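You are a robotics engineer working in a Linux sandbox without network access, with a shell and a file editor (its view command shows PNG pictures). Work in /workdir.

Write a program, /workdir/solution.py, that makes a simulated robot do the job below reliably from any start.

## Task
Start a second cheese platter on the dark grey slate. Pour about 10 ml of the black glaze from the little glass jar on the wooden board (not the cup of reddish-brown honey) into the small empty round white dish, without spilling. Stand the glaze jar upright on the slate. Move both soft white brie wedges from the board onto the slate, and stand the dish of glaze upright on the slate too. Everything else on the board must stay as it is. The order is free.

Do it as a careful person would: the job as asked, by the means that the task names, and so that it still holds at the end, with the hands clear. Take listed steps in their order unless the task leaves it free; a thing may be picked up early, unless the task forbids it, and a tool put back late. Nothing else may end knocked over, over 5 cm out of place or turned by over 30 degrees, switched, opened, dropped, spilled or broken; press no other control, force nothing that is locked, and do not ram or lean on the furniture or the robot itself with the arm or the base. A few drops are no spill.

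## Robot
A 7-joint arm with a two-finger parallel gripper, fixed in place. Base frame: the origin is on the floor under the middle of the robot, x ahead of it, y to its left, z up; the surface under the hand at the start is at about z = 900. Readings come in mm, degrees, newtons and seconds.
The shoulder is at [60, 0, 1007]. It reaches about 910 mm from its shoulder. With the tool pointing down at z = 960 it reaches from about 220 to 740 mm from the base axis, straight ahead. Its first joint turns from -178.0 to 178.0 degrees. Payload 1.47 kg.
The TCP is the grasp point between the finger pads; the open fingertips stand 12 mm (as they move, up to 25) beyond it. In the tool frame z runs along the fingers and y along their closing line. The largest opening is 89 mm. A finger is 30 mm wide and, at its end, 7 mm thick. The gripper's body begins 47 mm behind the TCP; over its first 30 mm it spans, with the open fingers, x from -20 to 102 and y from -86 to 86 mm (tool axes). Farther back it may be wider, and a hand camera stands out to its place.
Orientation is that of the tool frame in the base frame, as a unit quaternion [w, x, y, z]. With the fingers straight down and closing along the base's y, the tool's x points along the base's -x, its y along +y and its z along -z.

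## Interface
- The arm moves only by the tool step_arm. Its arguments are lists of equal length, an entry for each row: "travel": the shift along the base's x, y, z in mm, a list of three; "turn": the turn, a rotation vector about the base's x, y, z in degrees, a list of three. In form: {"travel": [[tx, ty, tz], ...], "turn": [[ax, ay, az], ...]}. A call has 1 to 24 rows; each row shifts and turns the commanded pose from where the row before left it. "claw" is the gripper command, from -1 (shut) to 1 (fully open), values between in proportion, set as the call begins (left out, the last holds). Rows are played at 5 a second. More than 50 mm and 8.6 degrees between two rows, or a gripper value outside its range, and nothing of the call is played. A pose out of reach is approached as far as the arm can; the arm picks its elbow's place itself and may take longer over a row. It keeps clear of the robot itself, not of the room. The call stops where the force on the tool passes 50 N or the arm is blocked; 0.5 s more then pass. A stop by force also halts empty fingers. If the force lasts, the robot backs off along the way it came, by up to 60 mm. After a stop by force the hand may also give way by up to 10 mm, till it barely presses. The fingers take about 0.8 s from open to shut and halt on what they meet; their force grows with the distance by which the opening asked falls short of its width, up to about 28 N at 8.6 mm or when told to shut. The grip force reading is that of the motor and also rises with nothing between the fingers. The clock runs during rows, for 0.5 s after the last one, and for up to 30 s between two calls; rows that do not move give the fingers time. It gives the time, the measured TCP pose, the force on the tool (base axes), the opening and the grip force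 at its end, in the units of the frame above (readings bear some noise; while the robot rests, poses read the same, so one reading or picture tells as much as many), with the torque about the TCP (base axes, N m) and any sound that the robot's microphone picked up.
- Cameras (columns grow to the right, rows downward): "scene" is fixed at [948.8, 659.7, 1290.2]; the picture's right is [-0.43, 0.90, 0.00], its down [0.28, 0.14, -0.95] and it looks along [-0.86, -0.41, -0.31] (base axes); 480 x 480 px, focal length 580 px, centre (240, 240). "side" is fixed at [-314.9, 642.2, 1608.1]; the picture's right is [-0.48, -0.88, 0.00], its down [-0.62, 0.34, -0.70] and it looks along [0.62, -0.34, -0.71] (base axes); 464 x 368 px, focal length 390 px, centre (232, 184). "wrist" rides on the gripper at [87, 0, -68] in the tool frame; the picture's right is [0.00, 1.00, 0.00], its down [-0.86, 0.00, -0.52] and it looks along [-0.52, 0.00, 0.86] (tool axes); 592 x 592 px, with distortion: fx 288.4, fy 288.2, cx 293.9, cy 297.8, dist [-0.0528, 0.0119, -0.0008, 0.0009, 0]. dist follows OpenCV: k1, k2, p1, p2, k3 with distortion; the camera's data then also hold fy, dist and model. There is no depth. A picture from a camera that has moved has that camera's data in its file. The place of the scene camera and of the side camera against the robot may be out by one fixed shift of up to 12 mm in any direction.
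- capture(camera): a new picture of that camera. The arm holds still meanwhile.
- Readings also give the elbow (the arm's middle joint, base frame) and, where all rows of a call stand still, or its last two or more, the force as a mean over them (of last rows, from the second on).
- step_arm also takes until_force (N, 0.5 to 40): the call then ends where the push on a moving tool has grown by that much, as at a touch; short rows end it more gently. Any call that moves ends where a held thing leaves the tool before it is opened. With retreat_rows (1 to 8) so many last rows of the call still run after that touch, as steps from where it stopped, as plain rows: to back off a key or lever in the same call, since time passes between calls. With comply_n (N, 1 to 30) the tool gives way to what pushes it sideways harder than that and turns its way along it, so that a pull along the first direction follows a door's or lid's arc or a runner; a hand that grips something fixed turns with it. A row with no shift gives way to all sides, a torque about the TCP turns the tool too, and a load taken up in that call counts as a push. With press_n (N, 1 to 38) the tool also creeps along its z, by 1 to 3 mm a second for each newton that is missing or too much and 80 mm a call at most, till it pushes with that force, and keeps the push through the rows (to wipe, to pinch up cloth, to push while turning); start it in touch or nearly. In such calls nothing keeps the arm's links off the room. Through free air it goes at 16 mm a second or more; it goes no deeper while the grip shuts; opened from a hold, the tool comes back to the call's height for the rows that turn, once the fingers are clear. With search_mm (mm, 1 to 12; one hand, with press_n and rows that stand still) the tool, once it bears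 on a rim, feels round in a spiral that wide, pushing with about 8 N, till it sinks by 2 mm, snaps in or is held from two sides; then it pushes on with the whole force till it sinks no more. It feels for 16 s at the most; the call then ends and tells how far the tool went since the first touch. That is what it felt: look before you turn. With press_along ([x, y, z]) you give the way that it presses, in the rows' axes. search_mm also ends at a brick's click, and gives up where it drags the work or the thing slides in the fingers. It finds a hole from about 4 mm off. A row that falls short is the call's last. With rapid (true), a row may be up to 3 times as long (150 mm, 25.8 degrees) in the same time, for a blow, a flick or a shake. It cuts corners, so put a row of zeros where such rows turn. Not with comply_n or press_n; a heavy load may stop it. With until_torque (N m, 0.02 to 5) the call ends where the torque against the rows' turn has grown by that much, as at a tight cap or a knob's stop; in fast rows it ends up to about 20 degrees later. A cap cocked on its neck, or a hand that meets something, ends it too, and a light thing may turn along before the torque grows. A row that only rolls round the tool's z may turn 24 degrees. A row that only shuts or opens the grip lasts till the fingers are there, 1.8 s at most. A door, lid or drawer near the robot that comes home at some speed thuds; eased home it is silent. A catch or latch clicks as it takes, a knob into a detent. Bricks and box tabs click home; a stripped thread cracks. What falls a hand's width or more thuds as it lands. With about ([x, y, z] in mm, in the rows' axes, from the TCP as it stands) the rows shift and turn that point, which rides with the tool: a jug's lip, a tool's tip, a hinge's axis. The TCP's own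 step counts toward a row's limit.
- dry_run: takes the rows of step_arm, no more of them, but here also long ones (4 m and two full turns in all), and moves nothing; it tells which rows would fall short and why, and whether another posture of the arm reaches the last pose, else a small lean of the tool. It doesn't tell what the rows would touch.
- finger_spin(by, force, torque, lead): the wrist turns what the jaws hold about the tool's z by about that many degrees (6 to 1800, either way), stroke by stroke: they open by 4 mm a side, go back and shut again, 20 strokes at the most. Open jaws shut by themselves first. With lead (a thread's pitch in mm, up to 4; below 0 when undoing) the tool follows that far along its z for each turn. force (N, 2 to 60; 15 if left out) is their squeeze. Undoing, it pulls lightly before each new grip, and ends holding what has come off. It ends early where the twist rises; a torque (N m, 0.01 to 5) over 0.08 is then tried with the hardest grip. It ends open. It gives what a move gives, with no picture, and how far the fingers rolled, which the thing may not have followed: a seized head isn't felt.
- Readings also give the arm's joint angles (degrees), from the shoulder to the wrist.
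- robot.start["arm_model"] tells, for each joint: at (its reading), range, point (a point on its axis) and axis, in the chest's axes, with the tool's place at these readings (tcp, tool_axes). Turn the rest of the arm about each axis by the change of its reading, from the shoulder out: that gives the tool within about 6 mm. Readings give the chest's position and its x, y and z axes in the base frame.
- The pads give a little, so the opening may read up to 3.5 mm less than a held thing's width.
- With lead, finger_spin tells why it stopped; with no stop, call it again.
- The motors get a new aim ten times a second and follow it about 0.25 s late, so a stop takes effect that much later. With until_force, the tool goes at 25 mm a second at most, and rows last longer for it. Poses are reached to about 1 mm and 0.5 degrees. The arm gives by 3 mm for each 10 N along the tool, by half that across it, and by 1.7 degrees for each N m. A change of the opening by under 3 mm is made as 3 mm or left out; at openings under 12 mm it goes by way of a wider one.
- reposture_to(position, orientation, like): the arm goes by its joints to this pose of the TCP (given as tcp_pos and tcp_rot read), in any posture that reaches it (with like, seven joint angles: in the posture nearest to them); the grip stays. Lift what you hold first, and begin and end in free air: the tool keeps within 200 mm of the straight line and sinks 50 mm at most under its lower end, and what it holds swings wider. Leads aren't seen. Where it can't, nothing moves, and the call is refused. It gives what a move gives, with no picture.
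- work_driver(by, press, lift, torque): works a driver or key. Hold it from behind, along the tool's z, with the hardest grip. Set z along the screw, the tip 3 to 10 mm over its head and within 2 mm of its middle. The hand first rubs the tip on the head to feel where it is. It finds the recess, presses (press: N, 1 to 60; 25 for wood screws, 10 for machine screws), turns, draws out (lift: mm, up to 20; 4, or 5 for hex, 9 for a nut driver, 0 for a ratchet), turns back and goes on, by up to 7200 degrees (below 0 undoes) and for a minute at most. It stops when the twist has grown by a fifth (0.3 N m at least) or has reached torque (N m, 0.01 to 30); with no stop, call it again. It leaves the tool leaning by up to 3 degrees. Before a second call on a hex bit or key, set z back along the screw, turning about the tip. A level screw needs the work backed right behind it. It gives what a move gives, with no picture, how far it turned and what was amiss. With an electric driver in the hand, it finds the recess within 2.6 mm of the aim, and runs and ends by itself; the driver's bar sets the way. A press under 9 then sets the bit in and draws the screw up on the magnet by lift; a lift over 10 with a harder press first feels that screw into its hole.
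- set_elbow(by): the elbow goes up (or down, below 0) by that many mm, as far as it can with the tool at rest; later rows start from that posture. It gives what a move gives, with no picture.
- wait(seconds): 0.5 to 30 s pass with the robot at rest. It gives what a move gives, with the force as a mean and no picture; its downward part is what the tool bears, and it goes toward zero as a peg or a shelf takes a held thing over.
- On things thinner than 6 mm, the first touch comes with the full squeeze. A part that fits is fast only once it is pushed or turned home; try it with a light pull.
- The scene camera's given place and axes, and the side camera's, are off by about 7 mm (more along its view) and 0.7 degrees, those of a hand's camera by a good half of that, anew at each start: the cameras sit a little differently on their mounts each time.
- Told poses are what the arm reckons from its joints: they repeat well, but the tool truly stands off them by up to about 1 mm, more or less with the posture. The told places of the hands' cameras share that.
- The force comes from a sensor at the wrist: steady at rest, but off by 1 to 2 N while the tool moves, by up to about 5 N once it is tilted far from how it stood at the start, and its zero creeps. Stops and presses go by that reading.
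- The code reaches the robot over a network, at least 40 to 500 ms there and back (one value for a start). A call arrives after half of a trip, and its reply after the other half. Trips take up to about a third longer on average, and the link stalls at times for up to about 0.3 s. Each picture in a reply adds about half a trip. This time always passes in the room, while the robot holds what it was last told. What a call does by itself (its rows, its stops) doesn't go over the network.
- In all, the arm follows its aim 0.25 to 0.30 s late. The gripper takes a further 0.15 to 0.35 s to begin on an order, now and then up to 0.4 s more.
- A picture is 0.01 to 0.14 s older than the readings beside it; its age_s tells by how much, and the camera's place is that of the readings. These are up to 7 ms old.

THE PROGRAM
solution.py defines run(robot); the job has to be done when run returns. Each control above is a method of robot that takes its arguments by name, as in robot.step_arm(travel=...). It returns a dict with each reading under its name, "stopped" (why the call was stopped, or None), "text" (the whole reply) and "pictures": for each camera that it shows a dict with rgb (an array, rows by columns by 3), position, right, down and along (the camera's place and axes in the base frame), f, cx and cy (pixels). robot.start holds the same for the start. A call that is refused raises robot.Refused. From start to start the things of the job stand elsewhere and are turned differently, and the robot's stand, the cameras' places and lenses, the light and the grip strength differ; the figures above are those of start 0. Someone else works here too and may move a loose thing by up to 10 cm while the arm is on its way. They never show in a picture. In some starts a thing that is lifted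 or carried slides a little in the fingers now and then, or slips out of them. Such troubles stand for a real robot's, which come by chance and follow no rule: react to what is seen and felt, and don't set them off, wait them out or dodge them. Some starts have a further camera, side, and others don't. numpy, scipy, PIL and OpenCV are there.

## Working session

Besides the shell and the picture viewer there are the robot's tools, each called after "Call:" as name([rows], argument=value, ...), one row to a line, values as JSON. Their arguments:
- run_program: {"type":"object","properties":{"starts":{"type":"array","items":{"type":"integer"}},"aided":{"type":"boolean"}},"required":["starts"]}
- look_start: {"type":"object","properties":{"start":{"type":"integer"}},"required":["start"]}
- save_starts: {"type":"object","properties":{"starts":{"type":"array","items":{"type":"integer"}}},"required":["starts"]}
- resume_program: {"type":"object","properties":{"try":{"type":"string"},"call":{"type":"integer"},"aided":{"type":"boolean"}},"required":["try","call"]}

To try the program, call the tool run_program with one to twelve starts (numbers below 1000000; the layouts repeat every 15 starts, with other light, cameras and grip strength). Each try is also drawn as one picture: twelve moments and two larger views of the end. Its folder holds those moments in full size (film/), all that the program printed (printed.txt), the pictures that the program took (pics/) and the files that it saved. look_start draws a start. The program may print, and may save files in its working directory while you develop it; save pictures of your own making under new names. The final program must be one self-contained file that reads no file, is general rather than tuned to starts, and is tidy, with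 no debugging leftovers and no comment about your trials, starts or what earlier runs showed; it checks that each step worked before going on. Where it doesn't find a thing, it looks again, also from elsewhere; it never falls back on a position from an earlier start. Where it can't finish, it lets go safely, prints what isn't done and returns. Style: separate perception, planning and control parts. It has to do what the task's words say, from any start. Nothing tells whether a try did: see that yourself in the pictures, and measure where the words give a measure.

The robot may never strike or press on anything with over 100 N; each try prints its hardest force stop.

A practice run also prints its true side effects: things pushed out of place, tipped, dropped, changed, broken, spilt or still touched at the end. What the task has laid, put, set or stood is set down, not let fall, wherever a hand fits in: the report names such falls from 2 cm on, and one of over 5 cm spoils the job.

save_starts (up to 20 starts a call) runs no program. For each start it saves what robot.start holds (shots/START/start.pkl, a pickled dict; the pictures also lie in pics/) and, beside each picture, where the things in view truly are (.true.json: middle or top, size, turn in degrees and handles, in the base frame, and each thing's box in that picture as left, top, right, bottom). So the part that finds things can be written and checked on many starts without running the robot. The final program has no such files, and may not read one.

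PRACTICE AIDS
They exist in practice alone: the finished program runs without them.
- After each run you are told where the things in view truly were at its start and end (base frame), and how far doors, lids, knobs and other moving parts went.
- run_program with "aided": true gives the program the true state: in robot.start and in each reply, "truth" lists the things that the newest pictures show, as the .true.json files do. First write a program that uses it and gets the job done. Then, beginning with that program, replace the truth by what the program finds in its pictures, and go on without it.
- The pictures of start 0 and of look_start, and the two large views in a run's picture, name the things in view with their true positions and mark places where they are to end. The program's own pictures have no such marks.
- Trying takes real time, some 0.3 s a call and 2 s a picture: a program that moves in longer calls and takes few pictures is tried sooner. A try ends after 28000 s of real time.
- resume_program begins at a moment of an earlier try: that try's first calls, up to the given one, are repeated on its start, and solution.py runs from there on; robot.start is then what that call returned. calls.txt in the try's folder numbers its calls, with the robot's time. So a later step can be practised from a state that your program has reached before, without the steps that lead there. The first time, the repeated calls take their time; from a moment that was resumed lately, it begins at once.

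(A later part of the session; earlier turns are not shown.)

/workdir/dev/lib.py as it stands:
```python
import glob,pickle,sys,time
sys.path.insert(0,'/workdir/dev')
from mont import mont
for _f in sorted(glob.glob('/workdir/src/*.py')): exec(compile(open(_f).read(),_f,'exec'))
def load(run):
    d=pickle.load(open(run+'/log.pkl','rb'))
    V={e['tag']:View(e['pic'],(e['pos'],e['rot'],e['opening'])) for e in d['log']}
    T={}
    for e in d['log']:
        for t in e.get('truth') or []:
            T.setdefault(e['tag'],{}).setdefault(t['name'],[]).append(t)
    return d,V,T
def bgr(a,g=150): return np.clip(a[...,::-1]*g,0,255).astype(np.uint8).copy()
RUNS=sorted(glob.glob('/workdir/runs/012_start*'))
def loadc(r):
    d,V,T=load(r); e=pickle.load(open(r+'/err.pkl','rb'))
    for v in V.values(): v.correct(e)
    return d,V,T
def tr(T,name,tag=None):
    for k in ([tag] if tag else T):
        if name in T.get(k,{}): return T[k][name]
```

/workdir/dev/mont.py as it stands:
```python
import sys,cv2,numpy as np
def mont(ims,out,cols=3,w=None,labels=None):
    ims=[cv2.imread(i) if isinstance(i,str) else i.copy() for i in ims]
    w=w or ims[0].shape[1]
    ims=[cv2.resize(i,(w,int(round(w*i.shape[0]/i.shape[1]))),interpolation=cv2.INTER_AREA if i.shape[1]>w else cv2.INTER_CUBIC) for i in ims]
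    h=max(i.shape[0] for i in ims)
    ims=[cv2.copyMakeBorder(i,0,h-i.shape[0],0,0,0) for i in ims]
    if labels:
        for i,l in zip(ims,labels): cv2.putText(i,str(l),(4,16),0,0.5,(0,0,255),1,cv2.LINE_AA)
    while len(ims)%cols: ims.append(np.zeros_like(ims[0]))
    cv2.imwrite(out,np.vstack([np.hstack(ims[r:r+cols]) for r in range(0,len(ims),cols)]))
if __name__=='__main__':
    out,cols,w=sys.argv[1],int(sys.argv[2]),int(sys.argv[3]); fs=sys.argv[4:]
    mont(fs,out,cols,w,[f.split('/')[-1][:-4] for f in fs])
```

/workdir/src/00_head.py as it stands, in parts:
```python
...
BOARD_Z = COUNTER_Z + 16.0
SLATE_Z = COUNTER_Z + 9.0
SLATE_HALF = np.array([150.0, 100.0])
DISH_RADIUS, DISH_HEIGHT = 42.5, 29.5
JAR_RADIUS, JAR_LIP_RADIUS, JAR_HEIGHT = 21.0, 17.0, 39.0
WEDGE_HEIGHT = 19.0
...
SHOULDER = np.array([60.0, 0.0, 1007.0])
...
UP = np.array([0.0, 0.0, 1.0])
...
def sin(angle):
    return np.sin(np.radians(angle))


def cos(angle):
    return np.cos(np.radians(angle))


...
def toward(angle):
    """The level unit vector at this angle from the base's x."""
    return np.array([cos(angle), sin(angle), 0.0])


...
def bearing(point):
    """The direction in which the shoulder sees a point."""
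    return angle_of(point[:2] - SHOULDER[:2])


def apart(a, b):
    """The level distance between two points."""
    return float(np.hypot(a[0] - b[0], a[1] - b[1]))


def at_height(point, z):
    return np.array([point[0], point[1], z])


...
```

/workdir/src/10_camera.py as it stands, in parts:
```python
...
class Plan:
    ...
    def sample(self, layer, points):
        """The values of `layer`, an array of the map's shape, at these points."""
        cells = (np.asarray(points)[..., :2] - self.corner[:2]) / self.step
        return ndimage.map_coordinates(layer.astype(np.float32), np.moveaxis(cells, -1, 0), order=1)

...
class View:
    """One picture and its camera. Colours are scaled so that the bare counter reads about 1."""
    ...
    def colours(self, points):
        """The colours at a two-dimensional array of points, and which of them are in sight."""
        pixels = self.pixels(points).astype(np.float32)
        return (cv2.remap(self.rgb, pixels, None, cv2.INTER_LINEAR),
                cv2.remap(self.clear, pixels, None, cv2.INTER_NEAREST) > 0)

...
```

View /workdir/tmp/a.png

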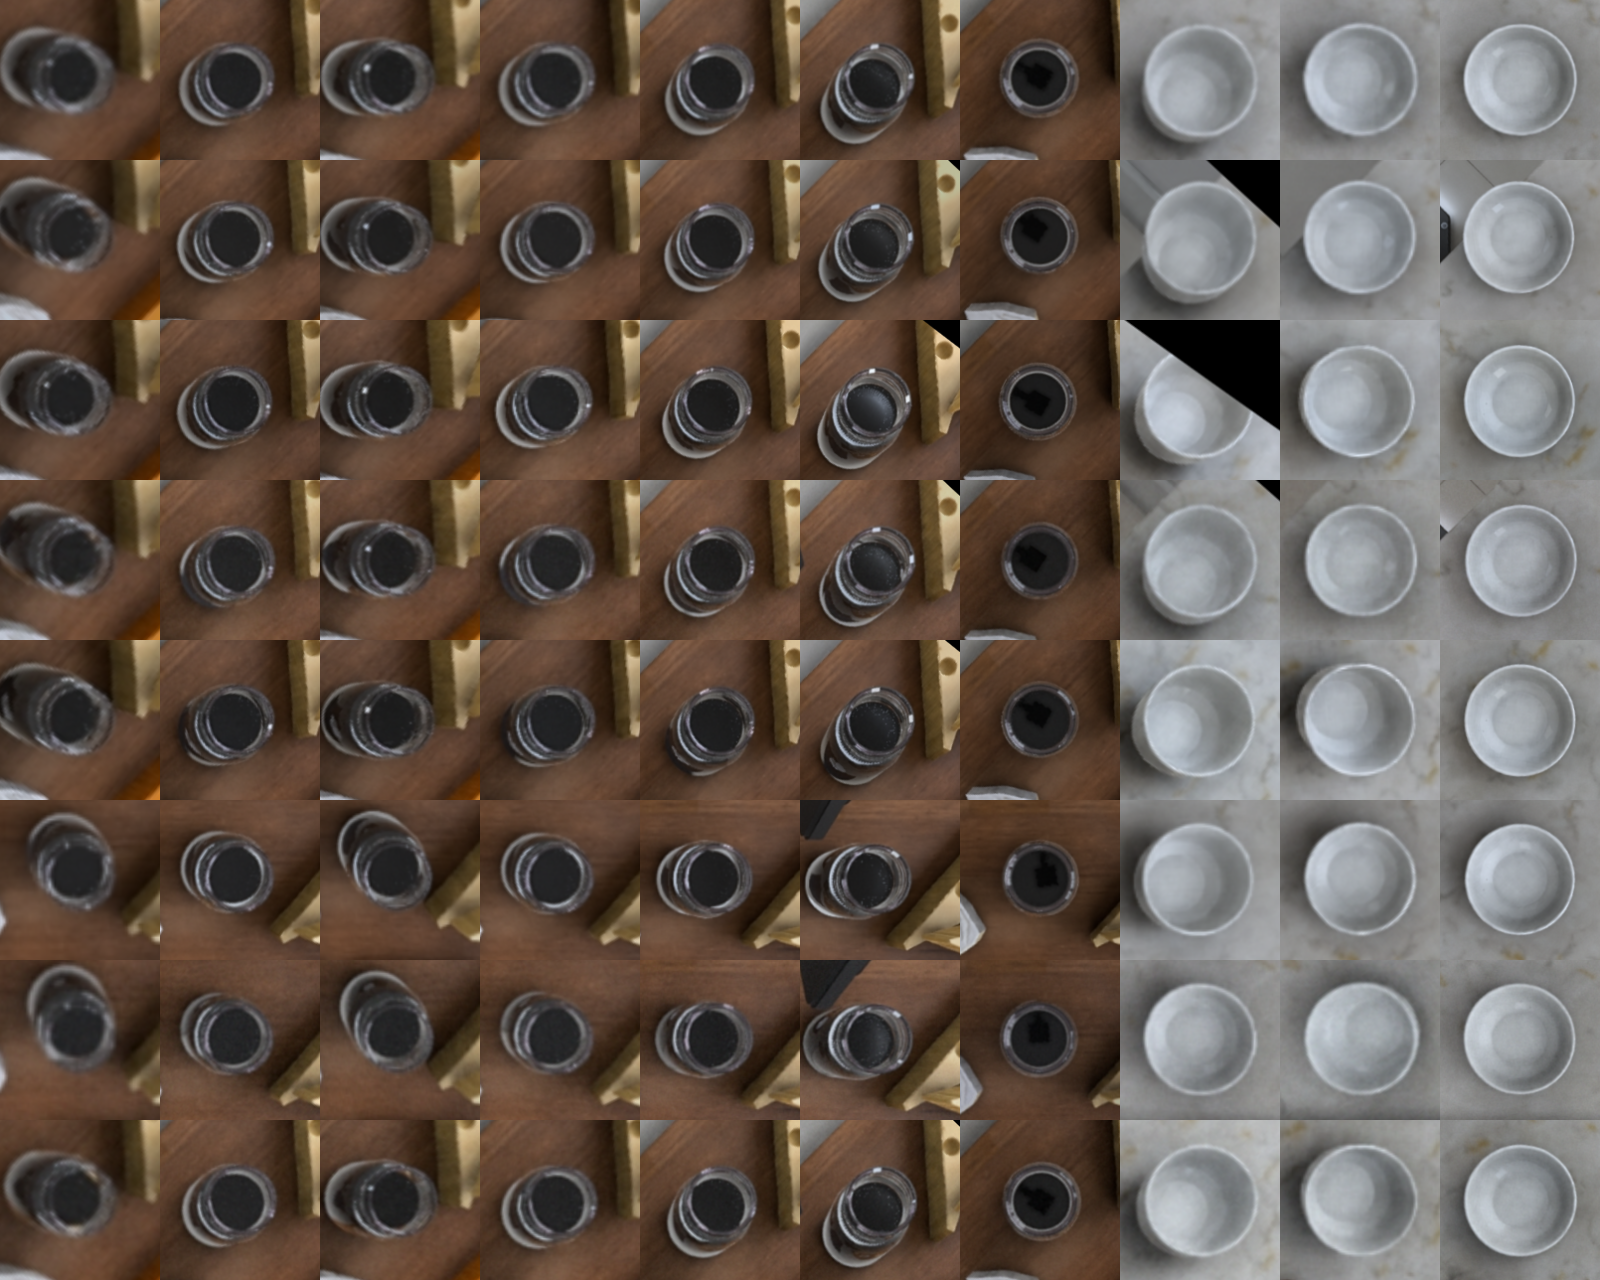

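```bash
cd /workdir; cat > src/12_find.py <<'E'
# ------------------------------------------------------------------ perception: things

SPOKES = np.array([toward(angle) for angle in range(0, 360, 5)])


def ramp(value, zero, one):
    return np.clip((value - zero) / (one - zero), 0.0, 1.0)


def offsets(half, step):
    """The x and y of the cells of a square kernel."""
    return np.meshgrid(*[step * np.arange(-int(half / step), int(half / step) + 1)] * 2, indexing="ij")


def spread(layer, kernel):
    return cv2.filter2D(layer.astype(np.float32), -1, kernel.astype(np.float32), borderType=cv2.BORDER_CONSTANT)


def mean_in(layer, region):
    return spread(layer, region / region.sum())


def ring(inner, outer, step):
    distance = np.hypot(*offsets(outer, step))
    return (distance >= inner) & (distance <= outer)


def peaks(plan, score, least, spacing):
    """The points of the map at which `score` peaks above `least`, best first."""
    highest = ndimage.maximum_filter(score, size=int(2 * spacing / plan.step) + 1)
    rows, columns = np.nonzero((score == highest) & (score > least))
    order = np.argsort(-score[rows, columns])
    return plan.points(rows[order], columns[order])


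def blend(plans, layers):
    """The mean of each map's layer over the maps that show a cell."""
    return sum(layer * plan.seen for plan, layer in zip(plans, layers)) / np.maximum(sum(plan.seen * 1.0 for plan in plans), 1.0)


def fit_edge(view, points, normals, levers, span):
    """Seek, along the normals, the edge at which the picture brightens, and explain its offsets
    by the columns of `levers`. Gives their weights and the share of the outline that agrees."""
    ways = np.linspace(-span, span, 33)
    rgb, seen = view.colours(points[:, None] + normals[:, None] * ways[:, None])
    slope = ndimage.gaussian_filter1d(rgb.mean(axis=2), 2.0, axis=1, order=1)
    sharp = seen.all(axis=1) & (slope.max(axis=1) > 0.004)
    if sharp.sum() < 12:
        return np.zeros(levers.shape[1]), 0.0
    found = ways[slope.argmax(axis=1)][sharp]
    fit = least_squares(lambda weights: levers[sharp] @ weights - found, np.zeros(levers.shape[1]),
                        loss="cauchy", f_scale=span / 8)
    return fit.x, float(np.sum(np.abs(fit.fun) < span / 4)) / len(points)


def fit_circle(view, centre, radius, brighter):
    """Centre a level circle on an edge that is `brighter` outside (1) or inside (-1)."""
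    levers = np.column_stack([brighter * SPOKES[:, :2], np.full(len(SPOKES), brighter)])
    for span in (5.0, 3.0):
        (dx, dy, growth), agreement = fit_edge(view, centre + radius * SPOKES, brighter * SPOKES, levers, span)
        centre = centre + [dx, dy, 0.0]
    return centre, agreement * (abs(growth) < 2.0)


def woodenness(plan):
    red, green, blue = np.moveaxis(plan.rgb + 0.02, -1, 0)
    return (green / red > 0.45) & (green / red < 0.85) & (blue / red > 0.25) & (blue <= green + 0.03) & (red < 1.05)


def find_board(views):
    """The middle of the wood within the arm's reach, or None."""
    plans = [view.plan(at_height(SHOULDER, BOARD_Z), 900.0, 10.0) for view in views]
    wood = blend(plans, [woodenness(plan) & (plan.saturation > 0.33) for plan in plans])
    return next(iter(peaks(plans[0], mean_in(wood, ring(0.0, 200.0, 10.0)), 0.05, 300.0)), None)


@dataclass(frozen=True)
class Slate:
    centre: np.ndarray
    yaw: float

    @property
    def axes(self):
        return np.array([toward(self.yaw), toward(self.yaw + 90.0)])

    def point(self, local):
        return self.centre + np.asarray(local) @ self.axes

    def margin(self, points):
        """How far inside the slate's edge these points lie."""
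        return np.min(SLATE_HALF - np.abs((points - self.centre) @ self.axes.T), axis=-1)


def find_slate(views):
    """The dark grey rectangle of the slate's size, or None."""
    step = 5.0
    plans = [view.plan(at_height(SHOULDER, SLATE_Z), 800.0, step) for view in views]
    slaty = blend(plans, [2 * ramp(plan.grey, 0.13, 0.2) * ramp(plan.grey, 0.8, 0.65)
                          * ramp(plan.rgb[..., 2] - plan.rgb[..., 0], -0.02, 0.01) - 1 for plan in plans])
    x, y = offsets(220.0, step)
    best = 0.0, None
    for yaw in np.arange(0.0, 180.0, 4.0):
        margin = np.minimum(SLATE_HALF[0] - np.abs(x * cos(yaw) + y * sin(yaw)), SLATE_HALF[1] - np.abs(y * cos(yaw) - x * sin(yaw)))
        inside, around = margin > 0, (margin < 0) & (margin > -25.0)
        score = spread(slaty, inside / inside.sum() - around / around.sum())
        if score.max() > best[0]:
            best = score.max(), Slate(plans[0].points(*np.unravel_index(score.argmax(), score.shape)), yaw)
    if best[0] < 0.9:
        return None
    slate, agreement = max((fit_slate(view, best[1]) for view in views), key=lambda fit: fit[1])
    return slate if agreement > 0.45 else None


def fit_slate(view, slate):
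    along = np.linspace(-0.9, 0.9, 19)
    sides = [(sign * np.eye(2)[axis], share * np.eye(2)[1 - axis]) for axis in (0, 1) for sign in (1, -1) for share in along]
    for span in (16.0, 8.0):
        points = slate.point([(out + sideways) * SLATE_HALF for out, sideways in sides])
        normals = np.array([out for out, _ in sides]) @ slate.axes
        levers = np.column_stack([normals[:, :2], np.radians(np.cross(points - slate.centre, normals)[:, 2])])
        (dx, dy, turn), agreement = fit_edge(view, points, normals, levers, span)
        slate = Slate(slate.centre + [dx, dy, 0.0], slate.yaw + turn)
    return slate, agreement


def roundness(plan, radius):
    """How well the map's edges run along a circle of this radius about each cell."""
    along_x, along_y = np.gradient(ndimage.gaussian_filter(plan.grey, 0.7))
    edge = (along_x + 1j * along_y) ** 2
    edge *= ndimage.binary_erosion(plan.seen, iterations=3) / (np.abs(edge) + (0.006 * plan.step) ** 2)
    x, y = offsets(radius + 2.5, plan.step)
    band = np.abs(np.hypot(x, y) - radius) <= 2.5
    kernel = band * np.exp(2j * np.arctan2(y, x)) / band.sum()
    return spread(edge.real, kernel.real) + spread(edge.imag, kernel.imag)


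def find_dish(view, near, within, empty=True):
    """The foot of the round white dish standing at the height of `near`, or None."""
    plan = view.plan(near + DISH_HEIGHT * UP, within + 50.0, 2.0 if within > 150.0 else 1.0)
    white = ramp(plan.grey, 0.6, 0.75) * ramp(plan.saturation, 0.2, 0.12)
    whiteness = mean_in(white * plan.seen, ring(0.0 if empty else 36.0, 40.0, plan.step))
    shown = mean_in(plan.seen, ring(0.0 if empty else 36.0, 40.0, plan.step))
    score = roundness(plan, DISH_RADIUS - 0.5) * (whiteness > 0.8 * shown)
    for guess in peaks(plan, score, 0.25, 40.0):
        rim, agreement = fit_circle(view, guess, DISH_RADIUS, -1)
        if agreement > 0.4 and apart(rim, near) < within:
            return at_height(rim, near[2])
    return None


def jar_score(plan):
    """How much each cell looks like the middle of a dark grey disc in a brighter glass ring."""
    colourless = ramp(np.ptp(plan.rgb, axis=2), 0.15, 0.08) * plan.seen
    disc, glass = ring(0.0, 11.0, plan.step), ring(14.0, 17.5, plan.step)
    dark = mean_in(ramp(plan.grey, 0.5, 0.35) * ramp(plan.rgb[..., 0] - plan.rgb[..., 2], 0.07, 0.03) * plan.seen, disc)
    contrast = 1 - mean_in(plan.grey, disc) / (mean_in(plan.grey, glass) + 0.01)
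    return dark ** 2 * mean_in(colourless, glass) * ramp(contrast, 0.0, 0.35)


def spot_jar(views, near, within):
    """Roughly where the glaze jar stands at the height of `near`, or None."""
    plans = [view.plan(near + GLAZE_LEVEL * UP, within + 20.0, 2.0) for view in views]
    score = blend(plans, [jar_score(plan) for plan in plans])
    return next((at_height(point, near[2]) for point in peaks(plans[0], score, 0.3, 30.0)), None)


def find_jar(view, near, within):
    """The foot of the glaze jar, from a view down into it, or None."""
    plan = view.plan(near + GLAZE_LEVEL * UP, within + 20.0, 1.0)
    for guess in peaks(plan, jar_score(plan), 0.2, 20.0):
        middle, agreement = fit_circle(view, guess, JAR_BORE_RADIUS, 1)
        if agreement > 0.5:
            return at_height(middle, near[2])
    return None
E
sed -i 's/^JAR_RADIUS, JAR_LIP_RADIUS, JAR_HEIGHT = 21.0, 17.0, 39.0/JAR_RADIUS, JAR_LIP_RADIUS, JAR_BORE_RADIUS, JAR_HEIGHT = 21.0, 17.0, 13.7, 39.0\nGLAZE_LEVEL = 35.0/' src/00_head.py
cd dev; cat > t3.py <<'E'
from lib import *
np.set_printoptions(precision=1,suppress=True)
def er(p,t): return None if p is None else (p[:2]-np.array(t)[:2])
for r in RUNS:
    d,V,T=loadc(r); print(r[-7:])
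    st=[t for t in tr(T,'slate') if 'top' in t][0]
    t0=time.time()
    for ks in (['o0','o1','o2'],['o1'],['s']):
        s=find_slate([V[k] for k in ks]); print('  slate',ks,None if s is None else (er(s.centre,st['top']),round((s.yaw-st['yaw']+90)%180-90,1), fit_slate(V[ks[len(ks)//2]],s)[1].__round__(2)),round(time.time()-t0,1))
    print('  dish',end=' ')
    for k in ('o0','o1','o2','d'):
        p=find_dish(V[k],at_height(SHOULDER,900),850); t=tr(T,'dip dish',k) or tr(T,'dip dish'); print(k,er(p,t[0]['centre']),end=' ')
    print(er(find_dish(V['d'],at_height(t[0]['centre'],900)+7*toward(20),100),t[0]['centre']))
    b=find_board([V[k] for k in ('o0','o1','o2')])
    t=tr(T,'small glaze jar','j')[0]['centre']
    print('  board',b,'jar spot',er(spot_jar([V[k] for k in ('o0','o1','o2','c0','c1','c2','c3')],b,350),t),[er(spot_jar([V[k]],b,350),t) for k in ('o1','c0','c1','c2','c3')])
    print('  jar',[er(find_jar(V[k],at_height(t,916),110),t) for k in ('j','c0','c2','c3','w0')])
for i in range(15):
    s=pickle.load(open(f'/workdir/shots/{i}/start.pkl','rb'))
    w,x,y,z=s['tcp_rot']; hand=(np.array(s['tcp_pos']),Rotation.from_quat([x,y,z,w]).as_matrix(),89)
    b=find_board([View(p,hand if k=='wrist' else None) for k,p in s['pictures'].items()]); print(i,list(s['pictures']),b,None if b is None else round(bearing(b)))
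E
python t3.py
```

```text
start15
  slate ['o0', 'o1', 'o2'] (array([0.5, 0.7]), np.float64(0.1), 0.66) 0.2
  slate ['o1'] (array([0.5, 0.7]), np.float64(0.1), 0.66) 0.4
  slate ['s'] (array([-0.8, -0.7]), np.float64(0.1), 0.71) 0.6
  dish o0 None o1 [0.6 0.8] o2 [-0.3  0.6] d [-0.1  0.3] [-0.1  0.3]
  board [430. 590. 916.] jar spot [-295. -287.] [array([ 365., -217.]), array([-1., -1.]), array([-1., -1.]), array([-1., -1.]), array([ 1., -1.])]
  jar [array([-0.9, -0.5]), array([-0.7, -1.2]), array([-0.9, -0.6]), array([ 0.1, -1. ]), array([-0.5, -0.9])]
start16
  slate ['o0', 'o1', 'o2'] (array([-1.9,  0.1]), np.float64(-0.3), 1.0) 0.2
  slate ['o1'] (array([-1.9,  0.1]), np.float64(-0.3), 1.0) 0.4
  slate ['s'] (array([-2.7,  0. ]), np.float64(-0.4), 0.92) 0.5
  dish o0 None o1 [-1.3  0.6] o2 [-2.1 -0.3] d [-2.  -0.9] [-2.  -0.9]
  board [500. 590. 916.] jar spot [-235. -329.] [array([ 323., -227.]), array([-1., -1.]), array([-1., -3.]), array([-1., -1.]), array([ 1., -1.])]
  jar [array([-1.6, -0.2]), array([-1.4, -1.6]), array([-1., -1.]), array([-0.5, -1. ]), array([-0.3, -1.1])]
start17
  slate ['o0', 'o1', 'o2'] (array([-0.3, -1. ]), np.float64(0.4), 0.79) 0.2
  slate ['o1'] (array([-0.4, -1. ]), np.float64(0.4), 0.79) 0.4
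  slate ['s'] (array([-0.7, -2.1]), np.float64(0.2), 0.79) 0.5
  dish o0 None o1 [ 1.6 -0.8] o2 [ 0.6 -0.8] d [ 0.9 -0.3] [ 0.9 -0.3]
  board [440. 590. 916.] jar spot [-285. -295.] [array([ 355., -295.]), array([ 1., -3.]), array([ 1., -3.]), array([ 1., -3.]), array([ 1., -3.])]
  jar [array([ 0.5, -1.2]), array([ 0.7, -2. ]), array([ 0.5, -2.3]), array([ 2. , -2.6]), array([ 3.5, -3.6])]
start22
  slate ['o0', 'o1', 'o2'] (array([ 1. , -0.5]), np.float64(-0.5), 0.75) 0.2
  slate ['o1'] (array([ 1. , -0.5]), np.float64(-0.5), 0.75) 0.4
  slate ['s'] (array([ 0.3, -0.4]), np.float64(-0.5), 0.79) 0.5
  dish o0 None o1 [0.9 0.8] o2 [0.2 1. ] d [0.5 0.8] [0.5 0.8]
  board [500. 590. 916.] jar spot [ 285. -329.] [array([ 349., -205.]), array([ 1., -1.]), array([ 381., -139.]), array([ 1., -1.]), array([ 3., -1.])]
  jar [array([0.5, 0.2]), array([ 0.8, -0.4]), array([ 0.6, -1. ]), array([ 0.8, -0.5]), array([0.3, 0.4])]
start25
  slate ['o0', 'o1', 'o2'] (array([0.3, 0.7]), np.float64(0.0), 0.84) 0.2
  slate ['o1'] (array([0.4, 0.6]), np.float64(-0.0), 0.84) 0.4
  slate ['s'] (array([ 0.6, -0.1]), np.float64(-0.0), 0.92) 0.5
  dish o0 None o1 [ 0.4 -0.3] o2 [-0.2  0. ] d [ 0.3 -0. ] [0.3 0. ]
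  board [470. 630. 916.] jar spot [ 288. -328.] [array([ 336., -220.]), array([ 0., -2.]), array([ 2., -2.]), array([2., 0.]), array([ 2., -2.])]
  jar [array([0.1, 0.1]), array([-0. , -0.6]), array([ 0.7, -0.2]), array([0.5, 0.2]), array([ 0.3, -0. ])]
start26
  slate ['o0', 'o1', 'o2'] (array([-1. ,  0.7]), np.float64(0.4), 0.66) 0.2
  slate ['o1'] (array([-0.6,  0.4]), np.float64(0.5), 0.66) 0.4
  slate ['s'] (array([-2.1,  1. ]), np.float64(0.4), 0.55) 0.5
  dish o0 None o1 [-0.3 -1.3] o2 [-1.   0.3] d [-0.4  0. ] [-0.4  0. ]
  board [680.  60. 916.] jar spot [ 245. -389.] [array([ 121., -385.]), array([-3., -1.]), array([ 113., -363.]), array([-1., -1.]), array([-1., -3.])]
  jar [array([-0.8, -0.2]), array([-1.8, -1.1]), array([-1.4, -1.4]), array([-0.6, -2.4]), array([-0.6, -1.1])]
start28
  slate ['o0', 'o1', 'o2'] (array([-1.6,  0.2]), np.float64(0.1), 0.82) 0.2
  slate ['o1'] (array([0.6, 2.3]), np.float64(-0.0), 0.82) 0.4
  slate ['s'] (array([-1.9,  0.9]), np.float64(0.1), 0.7) 0.5
  dish o0 [-1.  -0.6] o1 [-0.4  0.4] o2 [-1.1  1.4] d [-0.8 -0.2] [-0.8 -0.2]
  board [730.  10. 916.] jar spot [ 211. -363.] [array([  79., -389.]), array([-1., -3.]), array([-3., -1.]), array([-1., -1.]), array([-1., -3.])]
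  jar [array([-0.7, -0.6]), array([-1.1, -1.5]), array([-1.1, -1.5]), array([-0.7, -1.8]), array([ 0.2, -0.6])]
start29
  slate ['o0', 'o1', 'o2'] (array([0.2, 0.7]), np.float64(-0.2), 0.75) 0.2
  slate ['o1'] (array([0.2, 0.7]), np.float64(-0.2), 0.75) 0.4
  slate ['s'] (array([-0.3,  0.8]), np.float64(-0.2), 0.86) 0.6
  dish o0 None o1 [0.3 1.3] o2 [0.3 1. ] d [0.5 0.4] [0.5 0.4]
  board [470. 560. 916.] jar spot [ 292. -321.] [array([ 368., -261.]), array([ 0., -1.]), array([ 354., -167.]), array([0., 1.]), array([ 2., -1.])]
  jar [array([0.6, 0.7]), array([0.3, 0. ]), array([1. , 0.1]), array([1.2, 0.2]), array([1.4, 0.5])]
0 ['scene', 'wrist', 'side'] [430. 610. 916.] 59
1 ['scene', 'wrist', 'side'] [520. 600. 916.] 53
2 ['scene', 'wrist', 'side'] [450. 620. 916.] 58
3 ['scene', 'wrist', 'side'] [700.  70. 916.] 6
4 ['scene', 'wrist', 'side'] [500. 490. 916.] 48
5 ['scene', 'wrist', 'side'] [470. 540. 916.] 53
6 ['scene', 'wrist', 'side'] [490. 560. 916.] 52
7 ['scene', 'wrist', 'side'] [510. 580. 916.] 52
8 ['scene', 'wrist', 'side'] [700.   0. 916.] 0
9 ['scene', 'wrist', 'side'] [540. 500. 916.] 46
10 ['scene', 'wrist', 'side'] [530. 570. 916.] 50
11 ['scene', 'wrist', 'side'] [690.  60. 916.] 5
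12 ['scene', 'wrist', 'side'] [510. 600. 916.] 53
13 ['scene', 'wrist', 'side'] [740.  10. 916.] 1
14 ['scene', 'wrist', 'side'] [460. 550. 916.] 54
```

```bash
cd /workdir/dev; cat > t4.py <<'E'
from lib import *
np.set_printoptions(precision=2,suppress=True)
ims=[]
for r in RUNS:
    d,V,T=loadc(r)
    W=tr(T,'brie wedge','w0'); c=at_height(np.mean([w['centre'] for w in W],0),935)
    for k in ('o1','c0','w0'):
        p=V[k].plan(c,70,0.5); im=bgr(p.rgb)
        for w in W:
            for q in w['corners']:
                u=(np.array(q[:2])-p.corner[:2])/p.step; cv2.circle(im,(int(u[1]),int(u[0])),2,(0,0,255),-1)
        ims.append(im)
    print([[p.sample(p.rgb[...,i],np.array([w['centre']]))[0].round(2) for i in range(3)] for w in W])
    ims.append(bgr(np.dstack([ramp(p.rgb[...,2],0.3,1.2)]*3),255)); ims.append(bgr(np.dstack([ramp(p.saturation,0.4,0.0)]*3),255))
mont(ims[:30],'/workdir/tmp/a.png',5,281)
E
python t4.py
```

```text
[[np.float32(1.28), np.float32(1.3), np.float32(1.38)], [np.float32(1.25), np.float32(1.28), np.float32(1.35)]]
[[np.float32(1.17), np.float32(1.2), np.float32(1.26)], [np.float32(1.19), np.float32(1.21), np.float32(1.29)]]
[[np.float32(1.21), np.float32(1.24), np.float32(1.31)], [np.float32(1.23), np.float32(1.25), np.float32(1.33)]]
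[[np.float32(1.23), np.float32(1.26), np.float32(1.33)], [np.float32(1.26), np.float32(1.29), np.float32(1.37)]]
[[np.float32(1.19), np.float32(1.22), np.float32(1.32)], [np.float32(1.2), np.float32(1.22), np.float32(1.32)]]
[[np.float32(1.3), np.float32(1.32), np.float32(1.41)], [np.float32(1.25), np.float32(1.27), np.float32(1.35)]]
[[np.float32(1.3), np.float32(1.34), np.float32(1.41)], [np.float32(1.27), np.float32(1.3), np.float32(1.39)]]
[[np.float32(1.26), np.float32(1.28), np.float32(1.35)], [np.float32(1.27), np.float32(1.29), np.float32(1.36)]]
```

View /workdir/tmp/a.png

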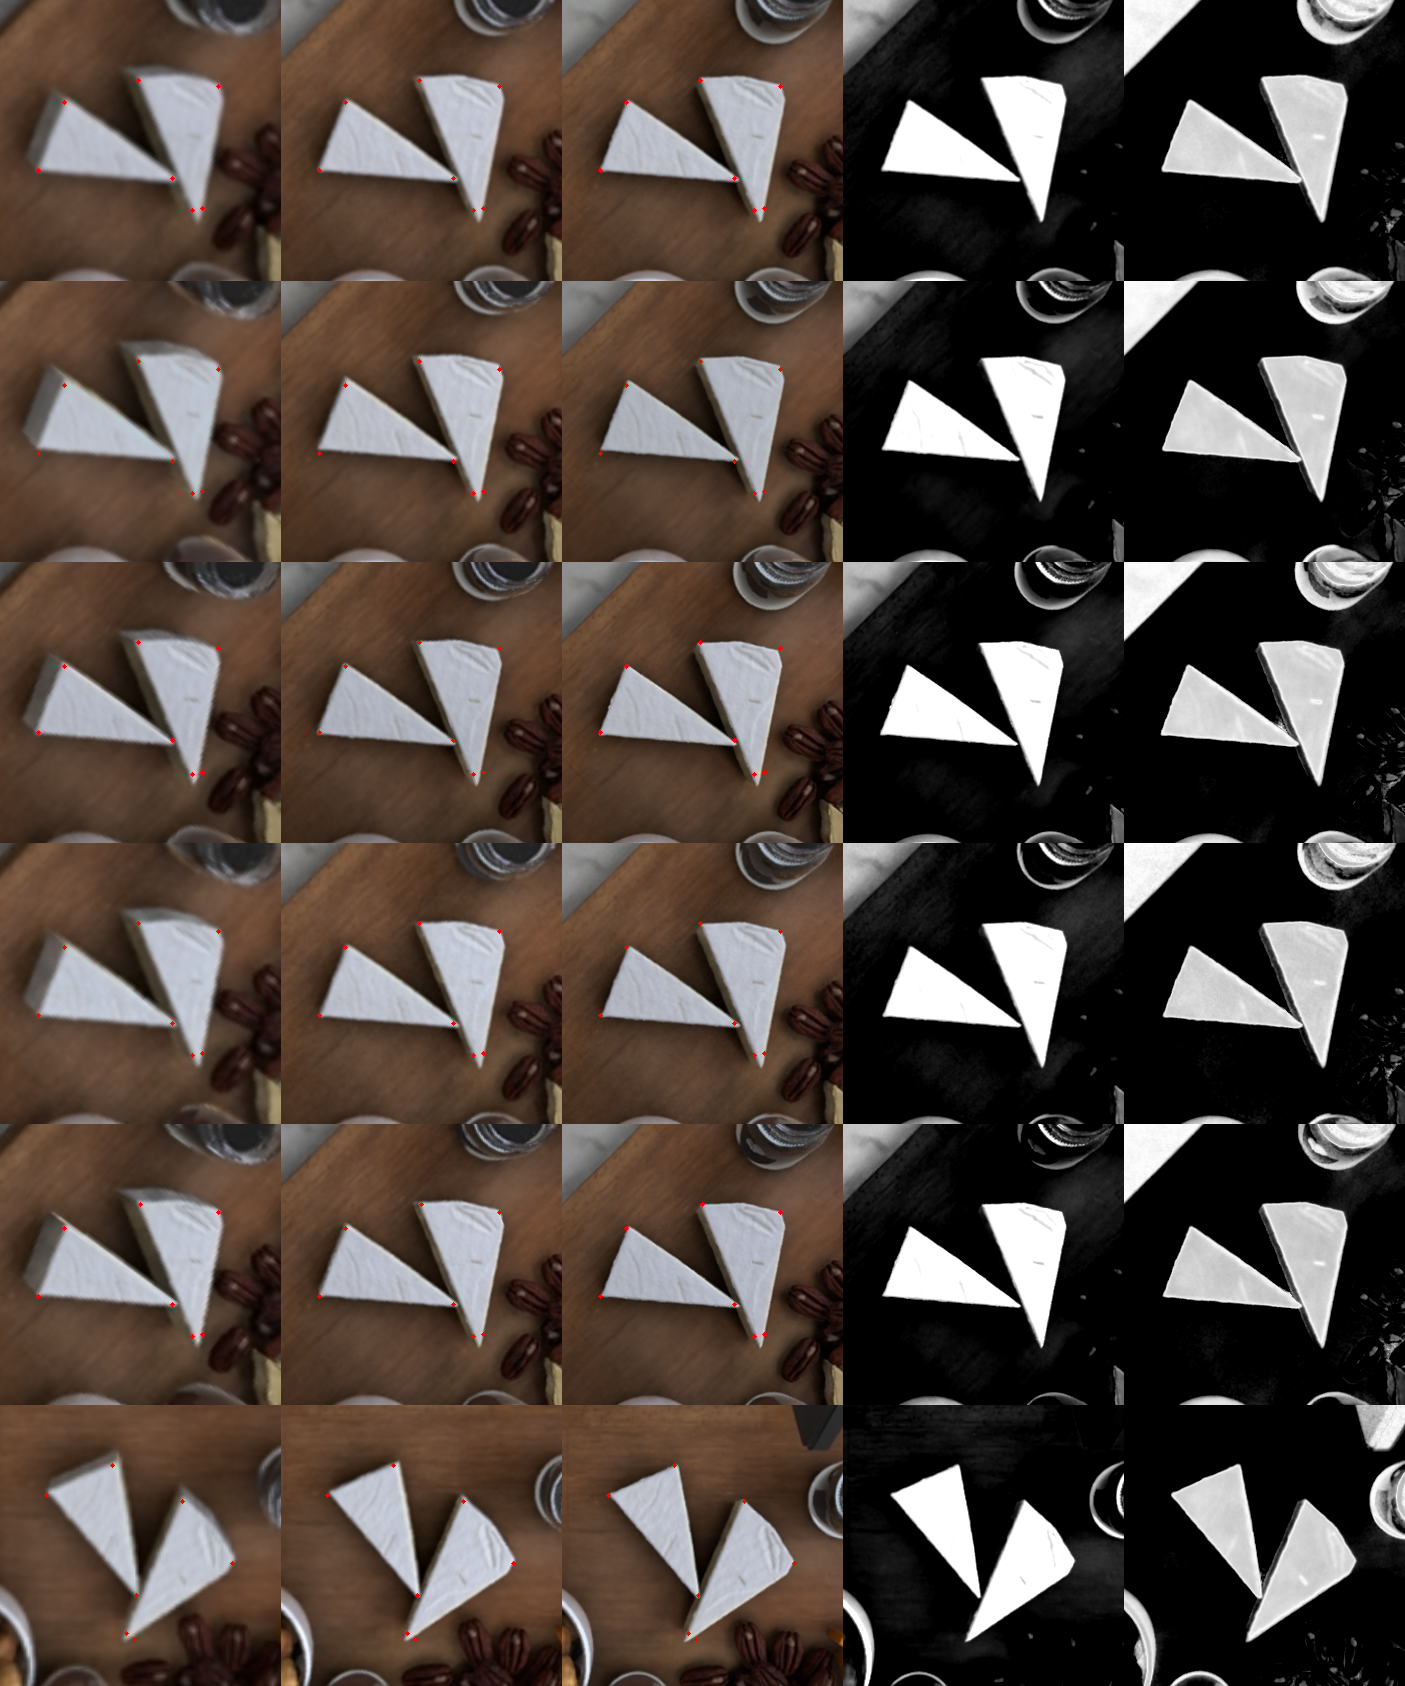

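```bash
cd /workdir; cat dev/p4.py | head -70; ls runs/005_start9/pics | grep png | tr '\n' ' '; grep -v '^ ' runs/005_start9/printed.txt | head -5 | cut -c1-200; F=$(ls runs/005_start9/pics/*wrist.png | awk 'NR%2==0' | tail -16); python dev/mont.py tmp/a.png 4 400 $F
```

```text
LIP=np.array([30.0,0,8.6])
def pour_pose(dish,hp,tilt,lip=LIP):
    L=np.array(dish,float)+hv(hp)*4; L[2]=dish[2]+15+8+39*np.cos(np.radians(tilt))+5*np.sin(np.radians(tilt))+4
    R=tool_R(hp,40-tilt); return L-R@lip,R
def run(robot):
    a=Arm(robot); s=robot.start
    w=s['pictures']['wrist']; R0=quat_to_R(s['tcp_rot']); cam=R0.T@(w['position']-np.array(s['tcp_pos']))
    def look(c,h,lean=31):
        R=tool_R(h,lean); goto(a,c-R@cam,R)
    dish=np.array(things(s,'dip dish')[0]['centre']); h=azim(dish)
    a.rep(np.array([60,0,1150])+hv(h)*420,tool_R(h,30))
    look(dish+[0,0,190],h); dish=np.array(tr(robot,'dip dish')['centre']); h=azim(dish)
    sl=[t for t in things(s,'slate') if 'top' in t][0]; u=hv(sl['yaw']); c=np.array(sl['top'])
    if np.linalg.norm(c+u-[60,0,0])<np.linalg.norm(c-u-[60,0,0]): u=-u
    spot=c+u*85
    side=1; lean=15
    def dpose(c,h):
        R=tool_R(h,lean,side*14); y=np.cross(-Z,hv(h))
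        return np.array([c[0],c[1],c[2]+20])+side*y*38.5-R[:,2]*24.7,R
    g,R=dpose(dish-[0,0,15],h)
    a.claw(26); goto(a,g-R[:,2]*50,R); goto(a,g,R,until_force=5); a.claw(0)
    goto(a,a.p+[0,0,50],step=15)
    g,R=dpose(spot,azim(spot)); goto(a,g+[0,0,40],R,step=25)
    goto(a,g+[0,0,8],R,step=15)
    a.move(g-[0,0,5],R,step=1.5,until_force=3)
    a.claw(26); goto(a,a.p-R[:,2]*60,step=20)
    a.claw(62); dish=np.array(tr(robot,'dip dish')['centre']); look(dish+[0,0,190],azim(dish)); print(st(tr(robot,'dip dish')))
    jar=np.array(things(s,'small glaze jar')[0]['centre']); hj=azim(jar); R=tool_R(hj,40)
    for dh,ll in [(-40,25),(40,25),(0,40)]:
        look(jar+[0,0,200],hj+dh,ll); jar=np.array(tr(robot,'small glaze jar')['centre'])
    g=np.array([jar[0],jar[1],937.])-R[:,2]*(tiplen(43)-12)
    goto(a,g-R[:,2]*60,R)
    brief('down',goto(a,g,R,step=15,until_force=6)); robot.capture(camera='wrist')
    brief('grip',a.claw(0)); print(st(tr(robot,'small glaze jar')))
    lip=a.R.T@(np.array([jar[0],jar[1],955.])+hv(hj)*17-a.p); print(lip)
    brief('lift',goto(a,a.p+[0,0,70],step=15)); print(st(tr(robot,'small glaze jar')))
    hp=azim(dish)-70
    goto(a,*pour_pose(dish,hp,0,lip),step=25,turn=5); print(st(tr(robot,'small glaze jar')),st(tr(robot,'dip dish')),hp)
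    for tilt in [15,30]+list(range(36,82,2)):
        o=a.move(*pour_pose(dish,hp,tilt,lip),turn=2)
        o=a.take(robot.wait(seconds=4))
        print(tilt,o['t'],st(tr(robot,'small glaze jar')))
    for tilt in [60,40,20,0]:
        o=a.move(*pour_pose(dish,hp,tilt,lip),turn=3); print(tilt,o['t'],st(tr(robot,'small glaze jar')))
000_scene.png 000_side.png 000_wrist.png 005_wrist.png 024_wrist.png 029_wrist.png 031_wrist.png 036_wrist.png 040_wrist.png 047_wrist.png 049_wrist.png 052_wrist.png 057_wrist.png 058_wrist.png 062_wrist.png 066_wrist.png 070_wrist.png 074_wrist.png 078_wrist.png 082_wrist.png 086_wrist.png 090_wrist.png 094_wrist.png 097_wrist.png 101_wrist.png 105_wrist.png 108_wrist.png 112_wrist.png 116_wrist.png 119_wrist.png 123_wrist.png 126_wrist.png 130_wrist.png 133_wrist.png 137_wrist.png 140_wrist.png 144_wrist.png 147_wrist.png 151_wrist.png 153_wrist.png 155_wrist.png 157_wrist.png 159_wrist.png ([372.0, 315.0, 924.0], 111.0, 0, None, None)
down {'stopped': None, 't': 52.7, 'tcp_pos': [401.8, 535.6, 944.9], 'tcp_rot': [-0.166, 0.823, 0.452, 0.3], 'ft_force': [0.2, -0.5, 0.2], 'wrist_torque': [0.02, 0.05, 0.04], 'gripper_width': 62.1, 'gr
grip {'stopped': None, 't': 54.9, 'tcp_pos': [401.8, 536.0, 945.2], 'tcp_rot': [-0.166, 0.823, 0.452, 0.301], 'ft_force': [0.0, 0.1, 0.0], 'wrist_torque': [-0.01, 0.0, 0.01], 'gripper_width': 41.6, 'g
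([407.0, 543.0, 935.0], -46.0, 0, None, None)
[25.54080247 -0.19507235  8.76140471]
```

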